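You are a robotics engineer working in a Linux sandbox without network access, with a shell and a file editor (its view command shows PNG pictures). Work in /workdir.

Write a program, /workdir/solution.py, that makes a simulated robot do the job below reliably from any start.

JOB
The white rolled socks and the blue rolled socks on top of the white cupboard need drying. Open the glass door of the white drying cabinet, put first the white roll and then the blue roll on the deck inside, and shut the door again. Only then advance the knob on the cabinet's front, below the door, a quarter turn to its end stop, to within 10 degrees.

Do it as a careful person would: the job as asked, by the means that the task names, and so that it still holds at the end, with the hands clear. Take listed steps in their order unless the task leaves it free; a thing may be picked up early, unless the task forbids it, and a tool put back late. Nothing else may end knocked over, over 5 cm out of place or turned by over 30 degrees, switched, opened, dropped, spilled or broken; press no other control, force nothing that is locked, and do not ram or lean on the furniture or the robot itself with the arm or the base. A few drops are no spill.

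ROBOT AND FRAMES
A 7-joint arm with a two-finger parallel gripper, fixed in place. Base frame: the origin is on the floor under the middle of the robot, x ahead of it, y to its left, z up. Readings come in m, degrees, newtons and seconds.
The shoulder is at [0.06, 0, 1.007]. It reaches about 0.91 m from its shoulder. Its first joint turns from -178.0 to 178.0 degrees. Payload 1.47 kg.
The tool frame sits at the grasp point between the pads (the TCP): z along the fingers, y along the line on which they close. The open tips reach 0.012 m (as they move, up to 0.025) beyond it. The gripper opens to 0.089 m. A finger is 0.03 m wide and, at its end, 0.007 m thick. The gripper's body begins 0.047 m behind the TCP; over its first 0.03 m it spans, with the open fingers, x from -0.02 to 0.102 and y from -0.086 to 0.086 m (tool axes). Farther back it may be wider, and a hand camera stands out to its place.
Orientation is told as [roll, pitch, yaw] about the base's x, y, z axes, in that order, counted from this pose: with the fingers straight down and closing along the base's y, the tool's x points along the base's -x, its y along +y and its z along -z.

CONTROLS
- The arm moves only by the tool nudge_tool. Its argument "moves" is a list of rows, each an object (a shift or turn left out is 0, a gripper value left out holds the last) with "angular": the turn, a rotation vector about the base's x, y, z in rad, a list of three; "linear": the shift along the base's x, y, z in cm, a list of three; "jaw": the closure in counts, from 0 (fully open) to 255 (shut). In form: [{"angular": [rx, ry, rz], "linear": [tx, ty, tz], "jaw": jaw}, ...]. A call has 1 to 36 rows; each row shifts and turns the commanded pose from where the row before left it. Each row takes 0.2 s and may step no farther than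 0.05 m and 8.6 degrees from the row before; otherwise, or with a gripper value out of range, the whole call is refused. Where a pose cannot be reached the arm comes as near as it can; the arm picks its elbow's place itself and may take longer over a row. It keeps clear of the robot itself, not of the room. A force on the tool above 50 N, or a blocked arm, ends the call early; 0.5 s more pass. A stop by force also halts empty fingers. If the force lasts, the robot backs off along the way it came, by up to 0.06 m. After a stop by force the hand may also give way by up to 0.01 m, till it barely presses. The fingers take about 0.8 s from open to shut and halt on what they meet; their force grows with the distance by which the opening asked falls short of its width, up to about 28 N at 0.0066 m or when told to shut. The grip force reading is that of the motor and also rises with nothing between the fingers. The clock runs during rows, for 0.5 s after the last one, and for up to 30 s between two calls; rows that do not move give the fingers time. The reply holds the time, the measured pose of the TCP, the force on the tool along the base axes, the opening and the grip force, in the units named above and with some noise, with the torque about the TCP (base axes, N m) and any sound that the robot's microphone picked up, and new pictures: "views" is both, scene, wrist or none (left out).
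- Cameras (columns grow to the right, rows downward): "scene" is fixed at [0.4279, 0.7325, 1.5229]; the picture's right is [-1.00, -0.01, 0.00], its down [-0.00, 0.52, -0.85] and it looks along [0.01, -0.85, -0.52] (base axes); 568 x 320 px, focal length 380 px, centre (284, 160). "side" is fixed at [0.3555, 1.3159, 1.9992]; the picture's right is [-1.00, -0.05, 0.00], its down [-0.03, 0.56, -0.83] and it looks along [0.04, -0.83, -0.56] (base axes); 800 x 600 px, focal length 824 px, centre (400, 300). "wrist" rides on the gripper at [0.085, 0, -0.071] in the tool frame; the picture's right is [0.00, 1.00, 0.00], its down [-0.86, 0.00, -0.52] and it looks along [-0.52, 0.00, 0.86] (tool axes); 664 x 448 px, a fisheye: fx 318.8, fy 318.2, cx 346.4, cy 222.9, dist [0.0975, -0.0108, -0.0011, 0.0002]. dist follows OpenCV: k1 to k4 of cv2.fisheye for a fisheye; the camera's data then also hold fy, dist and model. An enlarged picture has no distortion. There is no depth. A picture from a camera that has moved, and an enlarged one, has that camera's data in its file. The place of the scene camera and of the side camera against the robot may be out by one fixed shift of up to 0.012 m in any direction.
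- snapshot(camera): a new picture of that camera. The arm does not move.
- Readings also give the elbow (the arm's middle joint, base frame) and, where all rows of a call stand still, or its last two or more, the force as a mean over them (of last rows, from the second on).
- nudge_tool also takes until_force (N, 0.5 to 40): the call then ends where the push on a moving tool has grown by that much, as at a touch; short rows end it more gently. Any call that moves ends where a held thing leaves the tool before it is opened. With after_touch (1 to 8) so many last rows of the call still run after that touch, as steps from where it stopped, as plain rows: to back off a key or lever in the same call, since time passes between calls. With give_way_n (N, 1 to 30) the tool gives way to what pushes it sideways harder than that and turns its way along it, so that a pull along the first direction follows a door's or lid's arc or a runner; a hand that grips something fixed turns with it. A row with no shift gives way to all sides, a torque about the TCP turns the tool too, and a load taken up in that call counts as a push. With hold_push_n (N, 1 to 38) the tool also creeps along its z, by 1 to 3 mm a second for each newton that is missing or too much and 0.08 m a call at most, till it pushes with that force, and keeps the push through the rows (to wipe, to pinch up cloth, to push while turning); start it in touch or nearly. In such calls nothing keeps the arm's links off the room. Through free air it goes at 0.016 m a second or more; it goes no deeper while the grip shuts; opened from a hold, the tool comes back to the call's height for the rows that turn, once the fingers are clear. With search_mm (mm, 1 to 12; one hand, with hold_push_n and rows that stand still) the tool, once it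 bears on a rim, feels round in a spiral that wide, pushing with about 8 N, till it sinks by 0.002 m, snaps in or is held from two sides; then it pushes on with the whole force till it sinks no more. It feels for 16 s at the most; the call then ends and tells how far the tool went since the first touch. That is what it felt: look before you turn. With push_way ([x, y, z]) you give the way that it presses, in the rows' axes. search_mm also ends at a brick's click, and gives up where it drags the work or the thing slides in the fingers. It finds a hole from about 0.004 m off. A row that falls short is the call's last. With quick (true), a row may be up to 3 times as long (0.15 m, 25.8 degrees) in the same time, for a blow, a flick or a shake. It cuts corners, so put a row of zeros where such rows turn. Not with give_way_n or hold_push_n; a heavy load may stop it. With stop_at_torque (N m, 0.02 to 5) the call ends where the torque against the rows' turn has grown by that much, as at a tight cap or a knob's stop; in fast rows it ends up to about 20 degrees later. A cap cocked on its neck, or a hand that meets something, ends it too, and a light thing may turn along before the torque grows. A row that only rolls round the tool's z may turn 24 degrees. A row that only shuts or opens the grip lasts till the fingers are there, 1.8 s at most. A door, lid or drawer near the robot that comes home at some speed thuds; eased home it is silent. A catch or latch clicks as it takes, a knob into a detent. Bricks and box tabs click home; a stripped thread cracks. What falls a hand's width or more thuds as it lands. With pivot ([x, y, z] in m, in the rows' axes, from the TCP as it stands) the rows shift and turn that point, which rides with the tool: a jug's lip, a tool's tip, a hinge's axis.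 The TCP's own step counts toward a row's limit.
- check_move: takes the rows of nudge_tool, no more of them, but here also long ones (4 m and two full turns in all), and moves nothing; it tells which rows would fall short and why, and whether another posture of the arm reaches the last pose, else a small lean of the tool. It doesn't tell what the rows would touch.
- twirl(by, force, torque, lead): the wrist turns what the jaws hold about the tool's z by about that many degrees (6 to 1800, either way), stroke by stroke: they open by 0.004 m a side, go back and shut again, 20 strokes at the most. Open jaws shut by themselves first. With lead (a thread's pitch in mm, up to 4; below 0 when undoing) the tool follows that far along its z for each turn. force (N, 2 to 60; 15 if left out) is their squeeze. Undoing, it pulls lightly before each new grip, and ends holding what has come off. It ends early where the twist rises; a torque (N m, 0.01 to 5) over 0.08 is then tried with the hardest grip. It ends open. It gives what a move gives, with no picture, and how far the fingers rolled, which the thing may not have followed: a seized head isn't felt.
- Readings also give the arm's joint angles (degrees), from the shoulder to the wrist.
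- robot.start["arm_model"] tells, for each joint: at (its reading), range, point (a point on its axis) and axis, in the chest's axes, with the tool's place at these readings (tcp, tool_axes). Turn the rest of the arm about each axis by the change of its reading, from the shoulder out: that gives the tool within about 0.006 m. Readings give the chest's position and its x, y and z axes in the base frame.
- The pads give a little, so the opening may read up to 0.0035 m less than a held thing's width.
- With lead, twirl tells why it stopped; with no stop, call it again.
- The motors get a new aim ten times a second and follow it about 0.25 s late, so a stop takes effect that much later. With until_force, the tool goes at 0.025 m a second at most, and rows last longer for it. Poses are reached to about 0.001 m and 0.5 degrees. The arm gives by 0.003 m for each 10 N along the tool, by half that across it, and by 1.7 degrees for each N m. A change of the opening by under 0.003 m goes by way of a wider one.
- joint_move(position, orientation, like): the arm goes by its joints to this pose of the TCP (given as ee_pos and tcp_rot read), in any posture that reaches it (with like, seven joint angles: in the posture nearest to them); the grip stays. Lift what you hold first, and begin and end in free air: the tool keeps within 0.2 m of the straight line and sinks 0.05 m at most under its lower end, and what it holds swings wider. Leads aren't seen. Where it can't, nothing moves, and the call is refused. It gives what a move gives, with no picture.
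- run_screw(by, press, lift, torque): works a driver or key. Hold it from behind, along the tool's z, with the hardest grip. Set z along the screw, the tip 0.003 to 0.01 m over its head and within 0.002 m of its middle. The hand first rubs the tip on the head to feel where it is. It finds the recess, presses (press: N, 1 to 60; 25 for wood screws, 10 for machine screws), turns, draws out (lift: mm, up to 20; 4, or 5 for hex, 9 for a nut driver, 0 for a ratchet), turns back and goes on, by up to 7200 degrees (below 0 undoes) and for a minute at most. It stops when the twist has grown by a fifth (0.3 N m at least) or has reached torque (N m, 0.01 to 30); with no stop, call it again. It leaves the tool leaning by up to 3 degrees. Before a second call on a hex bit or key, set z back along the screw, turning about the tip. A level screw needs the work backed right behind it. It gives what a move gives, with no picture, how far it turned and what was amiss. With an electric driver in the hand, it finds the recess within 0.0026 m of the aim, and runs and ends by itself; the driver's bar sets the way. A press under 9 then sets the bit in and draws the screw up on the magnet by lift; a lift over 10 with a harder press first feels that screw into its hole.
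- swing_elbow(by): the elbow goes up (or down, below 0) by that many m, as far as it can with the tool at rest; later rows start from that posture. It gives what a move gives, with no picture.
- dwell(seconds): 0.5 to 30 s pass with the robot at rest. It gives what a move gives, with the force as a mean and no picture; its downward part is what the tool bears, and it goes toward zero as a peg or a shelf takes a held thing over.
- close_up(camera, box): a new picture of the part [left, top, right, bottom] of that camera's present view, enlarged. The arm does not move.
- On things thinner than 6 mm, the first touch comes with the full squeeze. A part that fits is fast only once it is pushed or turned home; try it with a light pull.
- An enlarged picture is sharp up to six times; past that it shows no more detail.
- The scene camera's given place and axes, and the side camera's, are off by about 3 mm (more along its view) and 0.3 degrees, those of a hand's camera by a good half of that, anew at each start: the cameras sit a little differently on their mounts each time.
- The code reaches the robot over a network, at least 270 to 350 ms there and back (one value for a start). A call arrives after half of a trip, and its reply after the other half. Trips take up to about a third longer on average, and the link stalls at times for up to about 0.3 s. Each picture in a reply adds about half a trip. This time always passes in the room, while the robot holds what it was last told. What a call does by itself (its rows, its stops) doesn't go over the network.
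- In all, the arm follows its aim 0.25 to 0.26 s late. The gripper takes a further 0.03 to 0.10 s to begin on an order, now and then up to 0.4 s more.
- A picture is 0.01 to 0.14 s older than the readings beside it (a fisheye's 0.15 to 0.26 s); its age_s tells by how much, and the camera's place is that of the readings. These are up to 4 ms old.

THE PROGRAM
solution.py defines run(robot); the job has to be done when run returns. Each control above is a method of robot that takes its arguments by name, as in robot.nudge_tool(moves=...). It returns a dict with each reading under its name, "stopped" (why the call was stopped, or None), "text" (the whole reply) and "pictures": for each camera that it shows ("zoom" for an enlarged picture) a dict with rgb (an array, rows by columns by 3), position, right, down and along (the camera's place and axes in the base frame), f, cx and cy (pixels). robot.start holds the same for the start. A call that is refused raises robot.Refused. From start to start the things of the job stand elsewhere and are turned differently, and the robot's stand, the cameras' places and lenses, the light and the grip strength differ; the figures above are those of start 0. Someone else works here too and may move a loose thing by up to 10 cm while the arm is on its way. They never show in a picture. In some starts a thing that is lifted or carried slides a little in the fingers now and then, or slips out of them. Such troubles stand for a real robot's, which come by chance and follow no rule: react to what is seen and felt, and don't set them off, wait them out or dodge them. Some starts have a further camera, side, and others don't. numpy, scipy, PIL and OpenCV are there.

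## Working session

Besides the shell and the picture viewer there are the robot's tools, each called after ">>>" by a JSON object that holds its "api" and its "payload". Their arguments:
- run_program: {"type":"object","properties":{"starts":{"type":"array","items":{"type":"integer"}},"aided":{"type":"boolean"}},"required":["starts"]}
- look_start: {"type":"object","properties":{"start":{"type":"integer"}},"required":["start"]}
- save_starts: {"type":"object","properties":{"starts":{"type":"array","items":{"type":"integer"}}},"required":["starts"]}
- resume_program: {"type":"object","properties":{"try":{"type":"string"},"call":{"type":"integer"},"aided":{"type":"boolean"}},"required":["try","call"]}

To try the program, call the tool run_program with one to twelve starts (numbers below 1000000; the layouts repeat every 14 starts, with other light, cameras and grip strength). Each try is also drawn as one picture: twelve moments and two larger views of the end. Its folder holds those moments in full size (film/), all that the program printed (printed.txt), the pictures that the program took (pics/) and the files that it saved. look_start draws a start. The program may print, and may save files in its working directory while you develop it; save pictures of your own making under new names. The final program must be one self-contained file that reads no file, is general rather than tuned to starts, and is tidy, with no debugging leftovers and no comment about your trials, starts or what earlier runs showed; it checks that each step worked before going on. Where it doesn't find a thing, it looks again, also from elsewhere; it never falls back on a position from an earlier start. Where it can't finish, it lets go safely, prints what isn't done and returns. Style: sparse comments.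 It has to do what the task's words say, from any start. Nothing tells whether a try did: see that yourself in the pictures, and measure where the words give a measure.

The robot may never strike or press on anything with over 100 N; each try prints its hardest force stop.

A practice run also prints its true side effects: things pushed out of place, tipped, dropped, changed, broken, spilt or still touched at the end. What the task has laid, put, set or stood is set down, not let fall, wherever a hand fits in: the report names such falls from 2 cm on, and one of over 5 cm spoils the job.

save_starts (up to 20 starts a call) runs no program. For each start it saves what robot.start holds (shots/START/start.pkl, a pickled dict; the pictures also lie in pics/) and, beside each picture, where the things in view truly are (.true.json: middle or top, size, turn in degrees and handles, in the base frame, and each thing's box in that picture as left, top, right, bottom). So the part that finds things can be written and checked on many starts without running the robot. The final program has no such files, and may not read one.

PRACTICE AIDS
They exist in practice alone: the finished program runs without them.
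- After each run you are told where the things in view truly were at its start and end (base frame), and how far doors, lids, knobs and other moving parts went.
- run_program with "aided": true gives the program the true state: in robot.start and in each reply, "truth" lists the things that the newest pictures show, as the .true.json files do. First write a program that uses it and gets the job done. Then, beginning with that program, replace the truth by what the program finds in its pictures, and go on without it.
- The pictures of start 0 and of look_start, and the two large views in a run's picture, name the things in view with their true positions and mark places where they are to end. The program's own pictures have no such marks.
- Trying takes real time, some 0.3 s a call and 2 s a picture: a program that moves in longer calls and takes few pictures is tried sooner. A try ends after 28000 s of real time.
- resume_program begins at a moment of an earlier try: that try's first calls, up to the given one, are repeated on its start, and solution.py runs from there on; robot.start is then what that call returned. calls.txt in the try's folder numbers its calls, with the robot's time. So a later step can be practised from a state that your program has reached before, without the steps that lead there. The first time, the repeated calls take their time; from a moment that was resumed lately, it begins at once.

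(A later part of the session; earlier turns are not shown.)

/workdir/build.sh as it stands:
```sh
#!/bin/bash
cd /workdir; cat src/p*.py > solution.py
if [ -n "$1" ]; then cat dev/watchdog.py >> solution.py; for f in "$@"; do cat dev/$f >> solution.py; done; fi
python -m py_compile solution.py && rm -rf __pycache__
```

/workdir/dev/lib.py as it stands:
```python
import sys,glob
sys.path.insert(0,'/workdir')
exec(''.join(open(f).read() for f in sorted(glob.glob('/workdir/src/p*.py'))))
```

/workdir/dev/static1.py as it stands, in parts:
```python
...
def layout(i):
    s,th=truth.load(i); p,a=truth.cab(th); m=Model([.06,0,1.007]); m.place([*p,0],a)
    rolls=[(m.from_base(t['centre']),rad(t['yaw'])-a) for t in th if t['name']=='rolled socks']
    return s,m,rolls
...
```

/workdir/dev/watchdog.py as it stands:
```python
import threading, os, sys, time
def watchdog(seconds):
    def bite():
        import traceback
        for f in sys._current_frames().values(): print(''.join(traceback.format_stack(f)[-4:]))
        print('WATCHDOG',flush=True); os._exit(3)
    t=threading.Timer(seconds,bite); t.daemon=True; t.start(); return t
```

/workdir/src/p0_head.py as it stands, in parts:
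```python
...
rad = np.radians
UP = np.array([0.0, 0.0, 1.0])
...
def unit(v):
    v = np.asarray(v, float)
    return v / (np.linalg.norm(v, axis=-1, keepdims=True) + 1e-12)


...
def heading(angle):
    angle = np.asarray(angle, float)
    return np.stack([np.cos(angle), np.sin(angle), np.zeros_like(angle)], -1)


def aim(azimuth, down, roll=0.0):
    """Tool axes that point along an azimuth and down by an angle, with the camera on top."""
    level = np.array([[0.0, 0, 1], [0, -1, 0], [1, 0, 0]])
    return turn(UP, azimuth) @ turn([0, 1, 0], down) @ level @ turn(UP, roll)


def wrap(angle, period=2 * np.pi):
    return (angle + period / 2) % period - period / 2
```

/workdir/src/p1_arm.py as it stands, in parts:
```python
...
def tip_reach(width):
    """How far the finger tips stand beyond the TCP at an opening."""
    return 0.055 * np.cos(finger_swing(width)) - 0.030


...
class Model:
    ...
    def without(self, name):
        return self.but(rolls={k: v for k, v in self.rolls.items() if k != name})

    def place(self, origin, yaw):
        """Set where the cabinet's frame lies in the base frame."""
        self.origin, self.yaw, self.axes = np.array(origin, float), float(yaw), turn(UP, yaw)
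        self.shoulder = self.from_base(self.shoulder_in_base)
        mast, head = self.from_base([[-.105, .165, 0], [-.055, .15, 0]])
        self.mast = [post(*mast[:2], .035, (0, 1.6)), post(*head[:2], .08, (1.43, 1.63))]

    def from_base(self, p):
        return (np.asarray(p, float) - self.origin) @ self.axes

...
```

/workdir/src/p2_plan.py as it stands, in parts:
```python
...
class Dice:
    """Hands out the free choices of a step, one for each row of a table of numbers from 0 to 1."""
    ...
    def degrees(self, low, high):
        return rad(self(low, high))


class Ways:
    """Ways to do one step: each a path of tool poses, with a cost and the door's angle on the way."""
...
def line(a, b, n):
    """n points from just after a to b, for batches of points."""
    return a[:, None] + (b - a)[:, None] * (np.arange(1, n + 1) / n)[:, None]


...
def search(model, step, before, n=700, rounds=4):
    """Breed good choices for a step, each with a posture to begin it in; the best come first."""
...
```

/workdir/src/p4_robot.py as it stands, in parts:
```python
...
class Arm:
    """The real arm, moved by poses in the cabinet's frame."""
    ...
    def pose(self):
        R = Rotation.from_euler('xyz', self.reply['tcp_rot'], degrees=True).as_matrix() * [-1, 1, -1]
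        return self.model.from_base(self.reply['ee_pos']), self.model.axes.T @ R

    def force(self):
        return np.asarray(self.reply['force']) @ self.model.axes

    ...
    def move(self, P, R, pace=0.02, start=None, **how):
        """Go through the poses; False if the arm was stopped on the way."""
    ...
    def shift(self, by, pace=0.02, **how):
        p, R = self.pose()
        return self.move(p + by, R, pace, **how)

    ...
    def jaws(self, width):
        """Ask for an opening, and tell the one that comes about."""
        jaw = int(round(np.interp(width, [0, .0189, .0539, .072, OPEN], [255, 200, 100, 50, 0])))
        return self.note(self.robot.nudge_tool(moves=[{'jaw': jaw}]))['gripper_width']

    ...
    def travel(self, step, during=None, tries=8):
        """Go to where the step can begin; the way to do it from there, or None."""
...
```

```bash
cd /workdir && cat dev/static1.py | head -40; cat dev/data.py | head -30
```

```text
from lib import *
import truth,time
np.set_printoptions(precision=3,suppress=True,linewidth=200)
def layout(i):
    s,th=truth.load(i); p,a=truth.cab(th); m=Model([.06,0,1.007]); m.place([*p,0],a)
    rolls=[(m.from_base(t['centre']),rad(t['yaw'])-a) for t in th if t['name']=='rolled socks']
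    return s,m,rolls
if __name__=='__main__':
  for i in range(14):
    t0=time.time(); s,m,rolls=layout(i); m.rolls=dict(enumerate(rolls))
    if i==0: print(m.to_base(m.tool(rad(s['joint angles']))[0]),s['ee_pos'])
    def rep(m,o):
        w,Q,sc=postures(m,o); return f'{len(w):3d}/{sc[0]*1000:4.0f}' if len(w) else '  ---   '
    out=f'L{i:2d} look '+rep(m,look_options(m,np.array([0,-.17,.93]),(.3,.42),(-45,15),(15,50)))
    out+=' knob '+rep(m.but(width=KNOB_OPENING,knob_in_the_way=False),knob_options(rad(96)))
    for d in (90,100,108):
        md=m.but(door=rad(d)); out+=f'\n    door{d:3d} '+rep(m.but(width=DOOR_WIDTH),door_options(0,rad(d)))
        for k,(c,y) in enumerate(rolls):
            o=grasp_options(md.without(k),c,y,(18,68)); out+=f' | roll{k} {len(o.P):4d} '+rep(md.without(k),cheapest(o,600))
        for dn in (25,40,55):
            R=aim(0,rad(dn)); load=carried(np.array([-.012,0,.008]),R,np.zeros(3),0.)
            out+=f' | deck{dn} '+rep(md.but(load=load,width=.075),deck_options(load,UP@R,True))
    print(out,round(time.time()-t0,1),flush=True)
from lib import *
import pickle,glob,time
from cam0 import show
np.set_printoptions(precision=3,suppress=True,linewidth=200)
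def records(pattern='007_*',tags=None):
    for f in sorted(glob.glob(f'/workdir/runs/{pattern}/data.pkl')):
        for r in pickle.load(open(f,'rb')):
            if tags and r['tag'] not in tags: continue
            r['pic']['rgb']=cv2.imdecode(r['pic']['rgb'],1); r['run']=f.split('/')[-2]
            m=Model([.06,0,1.007]); m.place(r['origin'],r['yaw']); m.width=r['width']; r['m']=m
            yield r
def fit(im,w): return cv2.resize(im,(w,int(im.shape[0]*w/im.shape[1])),interpolation=cv2.INTER_AREA)
```

>>> {"api": "look_start", "payload": {"start": 15}}

```text
time: 0.0
ee_pos: [0.3647, 0.2847, 1.1352]
tcp_rot: [0.0, 0.0, 0.1]
force: [0.1, -0.3, -0.5]
torque: [0.01, -0.03, -0.04]
gripper_width: 0.0891
grip_force: 0.0
joint angles: [41.7, -10.4, 1.2, 100.5, 0.2, 90.0, -137.2]
elbow: [0.0569, 0.0004, 1.3067]
chest position: [0.0001, -0.0, 1.0072]
chest axes: [[1.0, 0.0004, 0.0], [-0.0004, 1.0, 0.0], [0.0, 0.0, 1.0]]
pictures: runs/014_start15/pics/000_scene.png, runs/014_start15/pics/000_wrist.png, runs/014_start15/pics/000_side.png
```

View /workdir/runs/014_start15/pics/000_side.png

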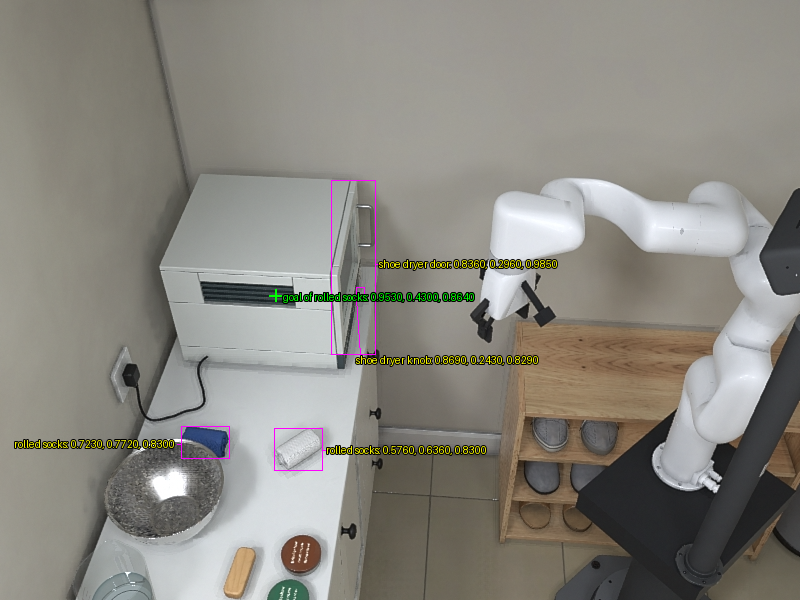

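```bash
cd /workdir/dev && cat lib.py; cat > lay.py <<'E'
from static1 import *
for i in range(14):
    s,m,rolls=layout(i)
    print('L%2d'%i,'shoulder',m.shoulder,'yaw %.0f'%np.degrees(m.yaw),' | '.join(f"{c[:2]} {np.degrees(wrap(y,np.pi)):4.0f} d={np.linalg.norm(c-m.shoulder):.3f}" for c,y in rolls))
E
timeout 100 python lay.py
```

```text
import sys,glob
sys.path.insert(0,'/workdir')
exec(''.join(open(f).read() for f in sorted(glob.glob('/workdir/src/p*.py'))))
L 0 shoulder [-0.534  0.2    1.007] yaw 0 [0.009 0.328]   43 d=0.585 | [0.063 0.198]  -45 d=0.623
L 1 shoulder [-0.752  0.158  1.007] yaw 45 [0.063 0.243]   45 d=0.838 | [0.262 0.234]   -5 d=1.032
L 2 shoulder [-0.552  0.157  1.007] yaw 45 [0.025 0.134]  -69 d=0.603 | [0.156 0.217]   85 d=0.732
L 3 shoulder [-0.584  0.2    1.007] yaw 0 [0.013 0.301]   77 d=0.631 | [0.01  0.132]   82 d=0.624
L 4 shoulder [-0.494  0.34   1.007] yaw 90 [0.007 0.1  ]   68 d=0.583 | [0.161 0.076]  -37 d=0.728
L 5 shoulder [-0.534  0.2    1.007] yaw 0 [0.103 0.067]   -1 d=0.674 | [0.019 0.236]   82 d=0.582
L 6 shoulder [-0.702  0.207  1.007] yaw 45 [0.188 0.086]   50 d=0.916 | [-0.001  0.285]  -86 d=0.728
L 7 shoulder [-0.444  0.29   1.007] yaw 90 [0.167 0.228]   -3 d=0.639 | [0.111 0.331]   80 d=0.584
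L 8 shoulder [-0.584  0.25   1.007] yaw 0 [0.155 0.109]  -19 d=0.773 | [0.035 0.238]   19 d=0.644
L 9 shoulder [-0.702  0.207  1.007] yaw 45 [0.059 0.219]   53 d=0.782 | [0.214 0.173]   -3 d=0.933
L10 shoulder [-0.702  0.207  1.007] yaw 45 [0.008 0.298]   60 d=0.738 | [0.211 0.192]   34 d=0.930
L11 shoulder [-0.534  0.25   1.007] yaw 0 [0.035 0.341]    3 d=0.603 | [0.034 0.18 ]  -26 d=0.599
L12 shoulder [-0.351  0.357  1.007] yaw 45 [0.082 0.255]  -34 d=0.479 | [0.155 0.059]    5 d=0.614
L13 shoulder [-0.701  0.208  1.007] yaw 45 [0.106 0.301]   77 d=0.832 | [0.217 0.155]   15 d=0.937
```

```bash
cd /workdir && ls runs/013_start22/pics | head -80; cat dev/mont.py; cat dev/t_phys1.py | head -60
```

```text
000_scene.json
000_scene.png
000_side.json
000_side.png
000_wrist.json
000_wrist.png
006_wrist.json
006_wrist.png
011_wrist.json
011_wrist.png
012_zoom.json
012_zoom.png
013_wrist.json
013_wrist.png
014_zoom.json
014_zoom.png
021_wrist.json
021_wrist.png
035_wrist.json
035_wrist.png
042_wrist.json
042_wrist.png
054_wrist.json
054_wrist.png
061_wrist.json
061_wrist.png
062_zoom.json
062_zoom.png
064_wrist.json
064_wrist.png
068_wrist.json
068_wrist.png
075_wrist.json
075_wrist.png
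082_wrist.json
082_wrist.png
084_zoom.json
084_zoom.png
091_wrist.json
091_wrist.png
092_zoom.json
092_zoom.png
094_wrist.json
094_wrist.png
098_wrist.json
098_wrist.png
103_wrist.json
103_wrist.png
110_wrist.json
110_wrist.png
111_zoom.json
111_zoom.png
119_wrist.json
119_wrist.png
129_wrist.json
129_wrist.png
136_wrist.json
136_wrist.png
147_wrist.json
147_wrist.png
164_wrist.json
164_wrist.png
166_zoom.json
166_zoom.png
import sys
from PIL import Image, ImageDraw
d=sys.argv[1]; cols=int(sys.argv[2]); sc=float(sys.argv[3]); names=sys.argv[4:]
a=[Image.open(f'{d}/{n}.png').convert('RGB') for n in names]
a=[i.resize((int(i.width*sc),int(i.height*sc)),Image.LANCZOS) for i in a]
w=max(i.width for i in a); h=max(i.height for i in a)
M=Image.new('RGB',(w*cols,h*((len(a)+cols-1)//cols)))
for k,(i,n) in enumerate(zip(a,names)):
    ImageDraw.Draw(i).text((3,3),n,fill=(255,255,0)); M.paste(i,((k%cols)*w,(k//cols)*h))
M.save('/workdir/t.png')
import time,pickle
def run(robot):
    wd=watchdog(900); t0=time.time()
    np.set_printoptions(precision=3,suppress=True,linewidth=200)
    arm=Arm(robot); m=arm.model
    def tr():
        r=robot.snapshot(camera='side'); return r['truth']
    th=tr(); d=[t for t in th if t['name']=='shoe dryer door'][0]; k=[t for t in th if t['name']=='shoe dryer knob'][0]
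    m.place([*d['pivot'][:2],0],np.arctan2(k['axis'][1],k['axis'][0]))
    def rolls(): return [(m.from_base(t['centre']),rad(t['yaw'])-m.yaw) for t in tr() if t['name']=='rolled socks']
    m.rolls=dict(enumerate(rolls()))
    def say(tag):
        r=arm.reply; print(tag,'t',r['time'],'F',arm.force(),'T',r['torque'],'w',r['gripper_width'],r['grip_force'],r['stopped'],[l for l in r['text'].split('\n') if 'ound' in l])
    def door(): return [t['now'] for t in tr() if t['name']=='shoe dryer door']
    def pic(): robot.snapshot(camera='wrist')
    def swing(a,b):
        arm.jaws(DOOR_WIDTH); m.door=a
        w=arm.travel(swinging(a,b)); 
        if w is None: print('no way'); return
        P,R=w.P[0],w.R[0]; pic()
        arm.move(P[:DOOR_LEAD+1],R[:DOOR_LEAD+1]); say('at handle'); arm.jaws(0); say('gripped')
        n=len(P)-DOOR_LEAD
        for i in range(DOOR_LEAD+1,n,3):
            j=min(i+3,n); arm.move(P[i:j],R[i:j],0.012); say(f'  door {np.degrees(w.door[j-1]):.0f}')
        arm.jaws(DOOR_WIDTH); arm.move(P[n:],R[n:]); m.door=b; say('released'); print('door',door()); pic()
    w=arm.travel(looking(np.array([0,-.17,.93]),(.3,.42),(-45,15),(15,50))); pic()
    swing(0,rad(60)); swing(rad(60),rad(106))
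    for k in (0,1):
        arm.jaws(OPEN); c,y=m.rolls[k]
        w=arm.travel(grasping(m,c,y,(18,40),24),m.without(k)); P,R=w.P[0],w.R[0]; pic(); del m.rolls[k]
        arm.move(P[:GRASP_LEAD+1],R[0]); say('at roll'); pic(); arm.jaws(0); say('gripped'); arm.move(P[GRASP_LEAD+1:],R[0]); say('lifted'); pic()
        m.load=carried(P[GRASP_LEAD],R[0],c,w.facts['along'][0])
        p,Rr=arm.pose(); print('load',m.load,'true',[(cc-p)@Rr for cc,_ in rolls()])
        w=arm.travel(stowing(m.load,k==0),m.but(width=.078)); P,R=w.P[0],w.R[0]; say('outside'); pic()
        arm.move(P,R); say('over deck'); pic()
        arm.move(P[-1]-.02*UP,R[0],0.004,until_force=3); say('down'); print(arm.pose()[0]-P[-1])
        arm.jaws(.078); m.load=None; arm.move(P[-2::-1],R[0]); say('out'); pic(); print(w.facts,rolls())
        m.rolls[f'd{k}']=(w.facts['centre'][0],w.facts['along'][0])
    swing(rad(106),rad(60)); swing(rad(60),0)
    arm.jaws(KNOB_OPENING); w=arm.travel(turning(rad(100)),m.but(knob_in_the_way=False)); P,R=w.P[0],w.R[0]; pic()
    arm.move(P[:KNOB_LEAD+1],R[:KNOB_LEAD+1],.01); say('at knob'); arm.jaws(0); say('gripped'); pic()
    n=len(P)-KNOB_LEAD
    for i in range(KNOB_LEAD+1,n,2):
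        j=min(i+2,n); ok=arm.move(P[i:j],R[i:j],0.01,stop_at_torque=.5); say(f'  knob {j}'); print([t['now'] for t in robot.snapshot(camera='wrist')['truth'] if t['name']=='shoe dryer knob'])
        if not ok: break
    arm.jaws(KNOB_OPENING); p,r=arm.pose(); arm.move(p+[-.06,0,.006],r); pic(); print(time.time()-t0)
    wd.cancel()
```

```bash
cd /workdir && python dev/mont.py runs/013_start22/pics 3 0.62 062_zoom 064_wrist 084_zoom 092_zoom 094_wrist 111_zoom
```

```text
(no output)
```

View /workdir/t.png

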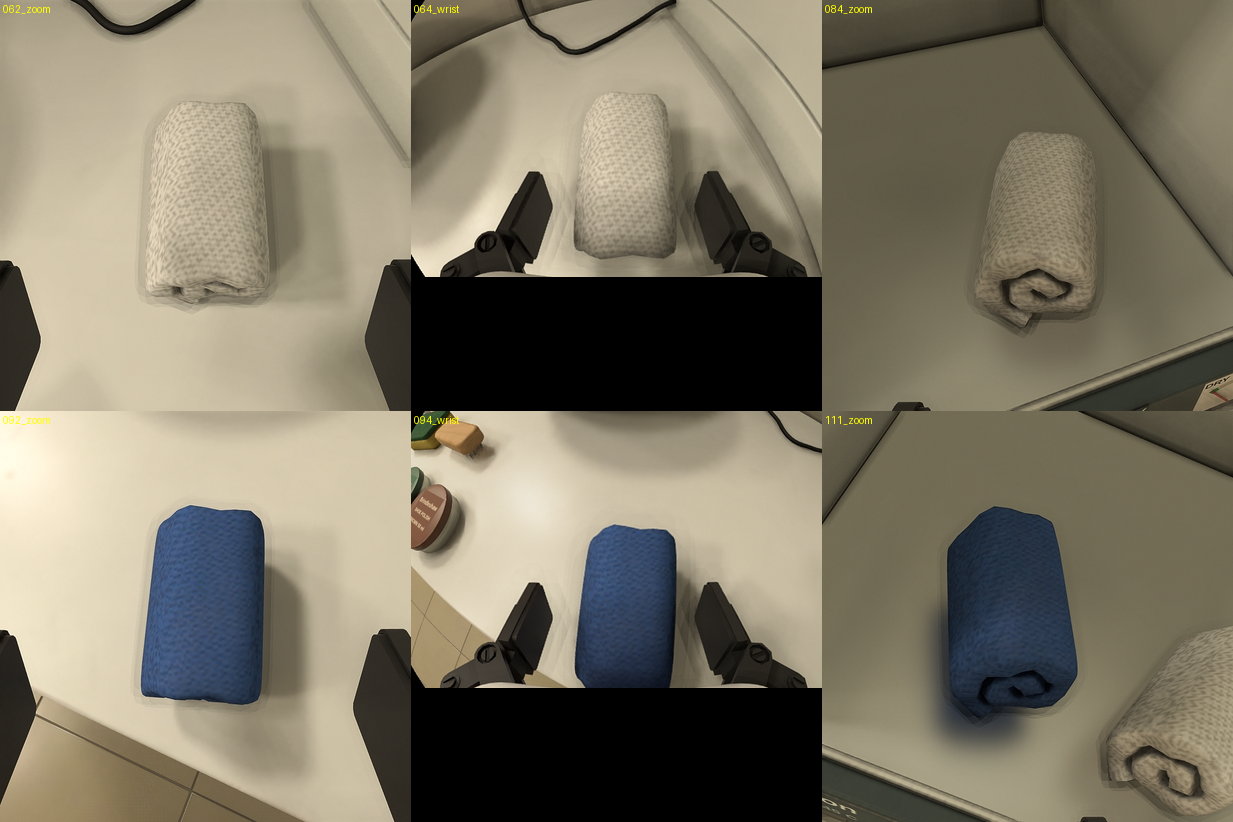

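```bash
cd /workdir && grep -h -A4 "between_fingers" runs/013_start*/log.txt | grep -E "jaws 0 |carried|truth" | sed -E 's/truth door [0-9.]+ \|//; s/\| knob.*//' | cut -c1-220 | awk '{$1=$1};1' | sed -E 's/roll \[[^]]*\] -?[0-9]+ \|//; s/\| roll \[[^]]*\] -?[0-9]+ *$//' | head -80
```

```text
-> jaws 0 = 0.047
. carried raw [ 0.003 -0. 0.013][ 0.413 -0.073 0.908]
# 53 roll [0.041 0.337 0.889] -1 TOOL [0.005 0.001 0.02 ] axis [ 0.416 -0.016 0.909] 
-> jaws 0 = 0.050
. carried raw [ 0.001 -0.001 0.023][ 0.41 -0.106 0.906]
# 75  roll [0.036 0.175 0.885] -27 TOOL [ 0.004 -0.001 0.028] axis [ 0.416 -0.075 0.906]
-> jaws 0 = 0.045
. carried raw [ 0.005 -0.002 0.014][ 0.639 -0.054 0.768]
# 60 roll [0.018 0.328 0.887] 40 TOOL [0.01 0. 0.021] axis [0.64 0.003 0.769] 
-> jaws 0 = 0.044
. carried raw [ 0.002 -0.001 0.025][ 0.434 -0.05 0.899]
# 82  roll [0.068 0.187 0.886] -45 TOOL [ 0.005 -0. 0.031] axis [ 0.444 -0.019 0.896]
-> jaws 0 = 0.043
. carried raw [0.003 0.001 0.019][0.449 0.023 0.893]
# 53 roll [0.024 0.126 0.889] -69 TOOL [0.008 0.001 0.028] axis [0.453 0.017 0.891] 
-> jaws 0 = 0.048
. carried raw [-0.009 0.001 0.011][0.634 0.15 0.758]
# 78  roll [0.162 0.217 0.884] -89 TOOL [-0.009 -0.001 0.014] axis [-0.613 -0.081 -0.786]
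-> jaws 0 = 0.050
. carried raw [0.002 0.001 0.015][0.632 0.205 0.747]
# 53 roll [0.015 0.292 0.886] 87 TOOL [ 0.006 -0. 0.021] axis [-0.635 -0.027 -0.772] 
-> jaws 0 = 0.044
. carried raw [-0.001 -0.001 0.018][0.407 0.067 0.911]
# 77  roll [0.012 0.126 0.888] 84 TOOL [ 0. -0. 0.022] axis [-0.406 -0.026 -0.914]
-> jaws 0 = 0.046
. carried raw [0.003 0.003 0.018][0.432 0.174 0.885]
# 55 roll [0.06 0.11 0.889] 68 TOOL [0.007 0.003 0.026] axis [0.435 0.177 0.883] 
-> jaws 0 = 0.051
. carried raw [-0. 0.002 0.017][0.42 0.159 0.894]
# 79  roll [0.168 0.075 0.886] -33 TOOL [0.002 0.001 0.023] axis [-0.445 -0.084 -0.892]
-> jaws 0 = 0.057
. carried raw [ 0.003 -0.01 0.026][ 0.443 -0.424 0.79 ]
# 61 roll [0.105 0.057 0.884] 1 TOOL [ 0.005 -0.006 0.03 ] axis [ 0.44 -0.451 0.776] 
-> jaws 0 = 0.045
. carried raw [-0.002 0.001 0.011][ 0.451 -0.044 0.892]
# 85  roll [0.01 0.238 0.887] 79 TOOL [-0.001 -0. 0.012] axis [0.443 0.013 0.897]
-> jaws 0 = 0.059
. carried raw [-0.005 0.004 0.015][0.41 0.286 0.866]
# 53 roll [0.165 0.227 0.886] -6 TOOL [-0.003 0.003 0.02 ] axis [0.411 0.338 0.846] 
-> jaws 0 = 0.046
. carried raw [ 0.004 -0.001 0.016][ 0.559 -0.009 0.829]
# 75  roll [0.103 0.342 0.887] 79 TOOL [0.005 0. 0.018] axis [-0.568 0.005 -0.823]
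-> jaws 0 = 0.044
. carried raw [0.005 0. 0.018][0.555 0.02 0.832]
# 50 roll [0.161 0.113 0.887] -18 TOOL [0.01 0.001 0.025] axis [-0.559 0.005 -0.829] 
-> jaws 0 = 0.044
. carried raw [-0.006 0.001 0.01 ][0.638 0.072 0.766]
# 73  roll [0.035 0.244 0.886] 23 TOOL [-0.003 -0. 0.015] axis [-0.641 -0.01 -0.767]
-> jaws 0 = 0.043
. carried raw [-0.002 -0. 0.011][0.393 0.038 0.919]
# 52 roll [0.034 0.34 0.888] 4 TOOL [ 0.001 -0. 0.017] axis [0.399 0.003 0.917] 
-> jaws 0 = 0.047
. carried raw [-0.013 0.003 0.005][ 0.601 -0.332 0.727]
# 69 roll [0.167 0.206 0.891] -11 TOOL [-0.004 0. 0.011] axis [ 0.613 -0.054 0.788] 
-> jaws 0 = 0.044
. carried raw [-0. -0. 0.013][ 0.427 -0.048 0.903]
# 94  roll [0.029 0.178 0.892] -29 TOOL [0.003 0. 0.016] axis [ 0.421 -0.004 0.907]
-> jaws 0 = 0.050
. carried raw [-0.001 -0.002 0.016][ 0.461 -0.265 0.847]
# 53 roll [0.082 0.246 0.886] -38 TOOL [ 0.003 -0.003 0.024] axis [ 0.475 -0.221 0.852] 
-> jaws 0 = 0.056
. carried raw [ 0.007 -0.009 0.027][ 0.471 -0.426 0.773]
# 77  roll [0.159 0.047 0.889] 8 TOOL [ 0.008 -0.006 0.029] axis [ 0.48 -0.461 0.746]
-> jaws 0 = 0.049
. carried raw [-0.002 -0.002 0.01 ][ 0.586 -0.253 0.77 ]
# 54 roll [0.101 0.304 0.889] 70 TOOL [ 0.003 -0.001 0.014] axis [ 0.585 -0.132 0.8 ] 
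-> jaws 0 = 0.050
. carried raw [ 0.011 -0.014 0.036][ 0.473 -0.424 0.772]
# 81  roll [0.186 0.157 0.888] 21 TOOL [ 0.014 -0.01 0.041] axis [-0.466 0.506 -0.726]
-> jaws 0 = 0.051
. carried raw [0.001 0. 0.015][0.516 0.011 0.856]
# 62 roll [0.155 0.114 0.886] -18 TOOL [0.003 0. 0.017] axis [-0.514 0.019 -0.858] 
-> jaws 0 = 0.057
. carried raw [ 0.009 -0.004 0.018][ 0.615 -0.269 0.741]
# 87  roll [0.036 0.243 0.887] 18 TOOL [ 0.012 -0.003 0.021] axis [-0.618 0.258 -0.743]
```

```bash
cd /workdir && cat > dev/t_rake.py <<'E'


import time,os
def raking_t(model,centre,yaw,beyond,spin,pullmode):
    radial=unit((centre-model.shoulder)*[1,1,0]); az=np.arctan2(radial[1],radial[0])
    axis=heading(yaw)*np.sign(heading(yaw)@radial); n=np.cross(UP,axis); n*=np.sign(n@radial)
    pull=-n if pullmode==0 else -radial if pullmode==1 else unit(-n-radial)
    def step(dice):
        s,b=dice(-.035,.01),dice(.008,beyond)
        R=aim(az+dice.degrees(-30,30),dice.degrees(12,60),rad(spin))
        c=centre+s[:,None]*axis+b[:,None]*n+.012*UP
        low=.015*abs(R[:,2,0])+.007*abs(R[:,2,1])
        p=c-tip_reach(0)*R[...,2]+low[:,None]*UP
        good=np.linalg.norm(p-model.shoulder,axis=1)<.904
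        P=np.concatenate([line(p+.08*UP-.05*radial,p+.04*UP,3),line(p+.04*UP,p,2),line(p,p+.06*pull,3)],1)
        return Ways(P,R,np.where(good,-1.0*b+.2*abs(s+.015),np.inf),s=s,b=b)
    return step
def run(robot):
    wd=watchdog(900); t0=time.time(); np.set_printoptions(precision=3,suppress=True,linewidth=200)
    arm=Arm(robot); m=arm.model
    def tr(): return robot.snapshot(camera='wrist')['truth']
    th=robot.start['truth']; d=[t for t in th if t['name']=='shoe dryer door'][0]
    m.place([*d['pivot'][:2],0],rad(45))
    def rolls(th): return sorted([(m.from_base(t['centre']),wrap(rad(t['yaw'])-m.yaw,np.pi),t['tilt'],t['size'],t['foot_top_z']) for t in th if t['name']=='rolled socks'],key=lambda r:-r[0][0])
    m.rolls={k:r[:2] for k,r in enumerate(rolls(th))}
    v=int(os.getcwd().split('start')[-1])//14%6 if 'start' in os.getcwd() else os.urandom(1)[0]%6
    beyond,spin,pm=[(.03,0,0),(.03,0,1),(.03,90,0),(.03,-90,0),(.018,0,0),(.03,0,2)][v]
    print('variant',v,beyond,spin,pm,os.getcwd())
    arm.jaws(0)
    for k in range(3):
        c,y=m.rolls[0]
        w=arm.travel(raking_t(m,c,y,beyond,spin,pm),m.without(0))
        if w is None: print('no way'); break
        P,R=w.P[0],w.R[0,0]; tr()
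        arm.move(P[:3],R); ok=arm.move(P[4],R,.003,until_force=2); p=arm.pose()[0]; tr()
        print(w.facts,'z',R[:,2],'down',ok,p-P[4],arm.force())
        for i in (5,6,7):
            arm.move(P[i]+p-P[4],R,.005); r=rolls(tr())[0]; print('   ',arm.force(),r[0],round(np.degrees(r[1])),r[2:])
        arm.shift(.05*UP); r=rolls(tr())[0]; print(' ->',r[0],round(np.degrees(r[1])),round(np.linalg.norm(r[0]-m.shoulder),3)); m.rolls[0]=r[:2]
    print(round(time.time()-t0)); wd.cancel()
E
./build.sh t_rake.py; cd dev; cat > rake0.py <<'E'
from static1 import *
exec(open('t_rake.py').read().split('def run')[0])
s,m,rolls=layout(6); m.rolls=dict(enumerate(rolls)); m.width=0.
for beyond,spin,pm in [(.03,0,0),(.03,0,1),(.03,90,0),(.03,-90,0),(.018,0,0),(.03,0,2)]:
    st=raking_t(m,*rolls[0],beyond,spin,pm); t,Q,sc=search(m.without(0),st,m)
    if len(t):
        w=st(Dice(t[:1])); print(beyond,spin,pm,len(t),w.facts,w.R[0,0,:,2],np.degrees(Q[0]).round())
    else: print(beyond,spin,pm,'none')
E
timeout 200 python rake0.py
```

```text
0.03 0 0 50 {'s': array([-0.021]), 'b': array([0.03])} [ 0.813 -0.402 -0.421] [ 60.  68. -42.  64.  10.  -2.  33.]
0.03 0 1 50 {'s': array([-0.02]), 'b': array([0.03])} [ 0.829 -0.455 -0.324] [ 63.  72. -56.  64. -20.  -5.  75.]
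0.03 90 0 50 {'s': array([-0.013]), 'b': array([0.015])} [ 0.759 -0.496 -0.421] [ 69.  75. -58.  63.  25.   6. 127.]
0.03 -90 0 50 {'s': array([-0.026]), 'b': array([0.03])} [ 0.798 -0.394 -0.455] [ 58.  66. -39.  64.   5.  -1. -56.]
0.018 0 0 50 {'s': array([-0.018]), 'b': array([0.018])} [ 0.779 -0.446 -0.441] [ 34.  57.   5.  58. -87.  22.  93.]
0.03 0 2 50 {'s': array([-0.019]), 'b': array([0.03])} [ 0.847 -0.374 -0.378] [ 57.  67. -42.  65. -13.  -8.  54.]
```

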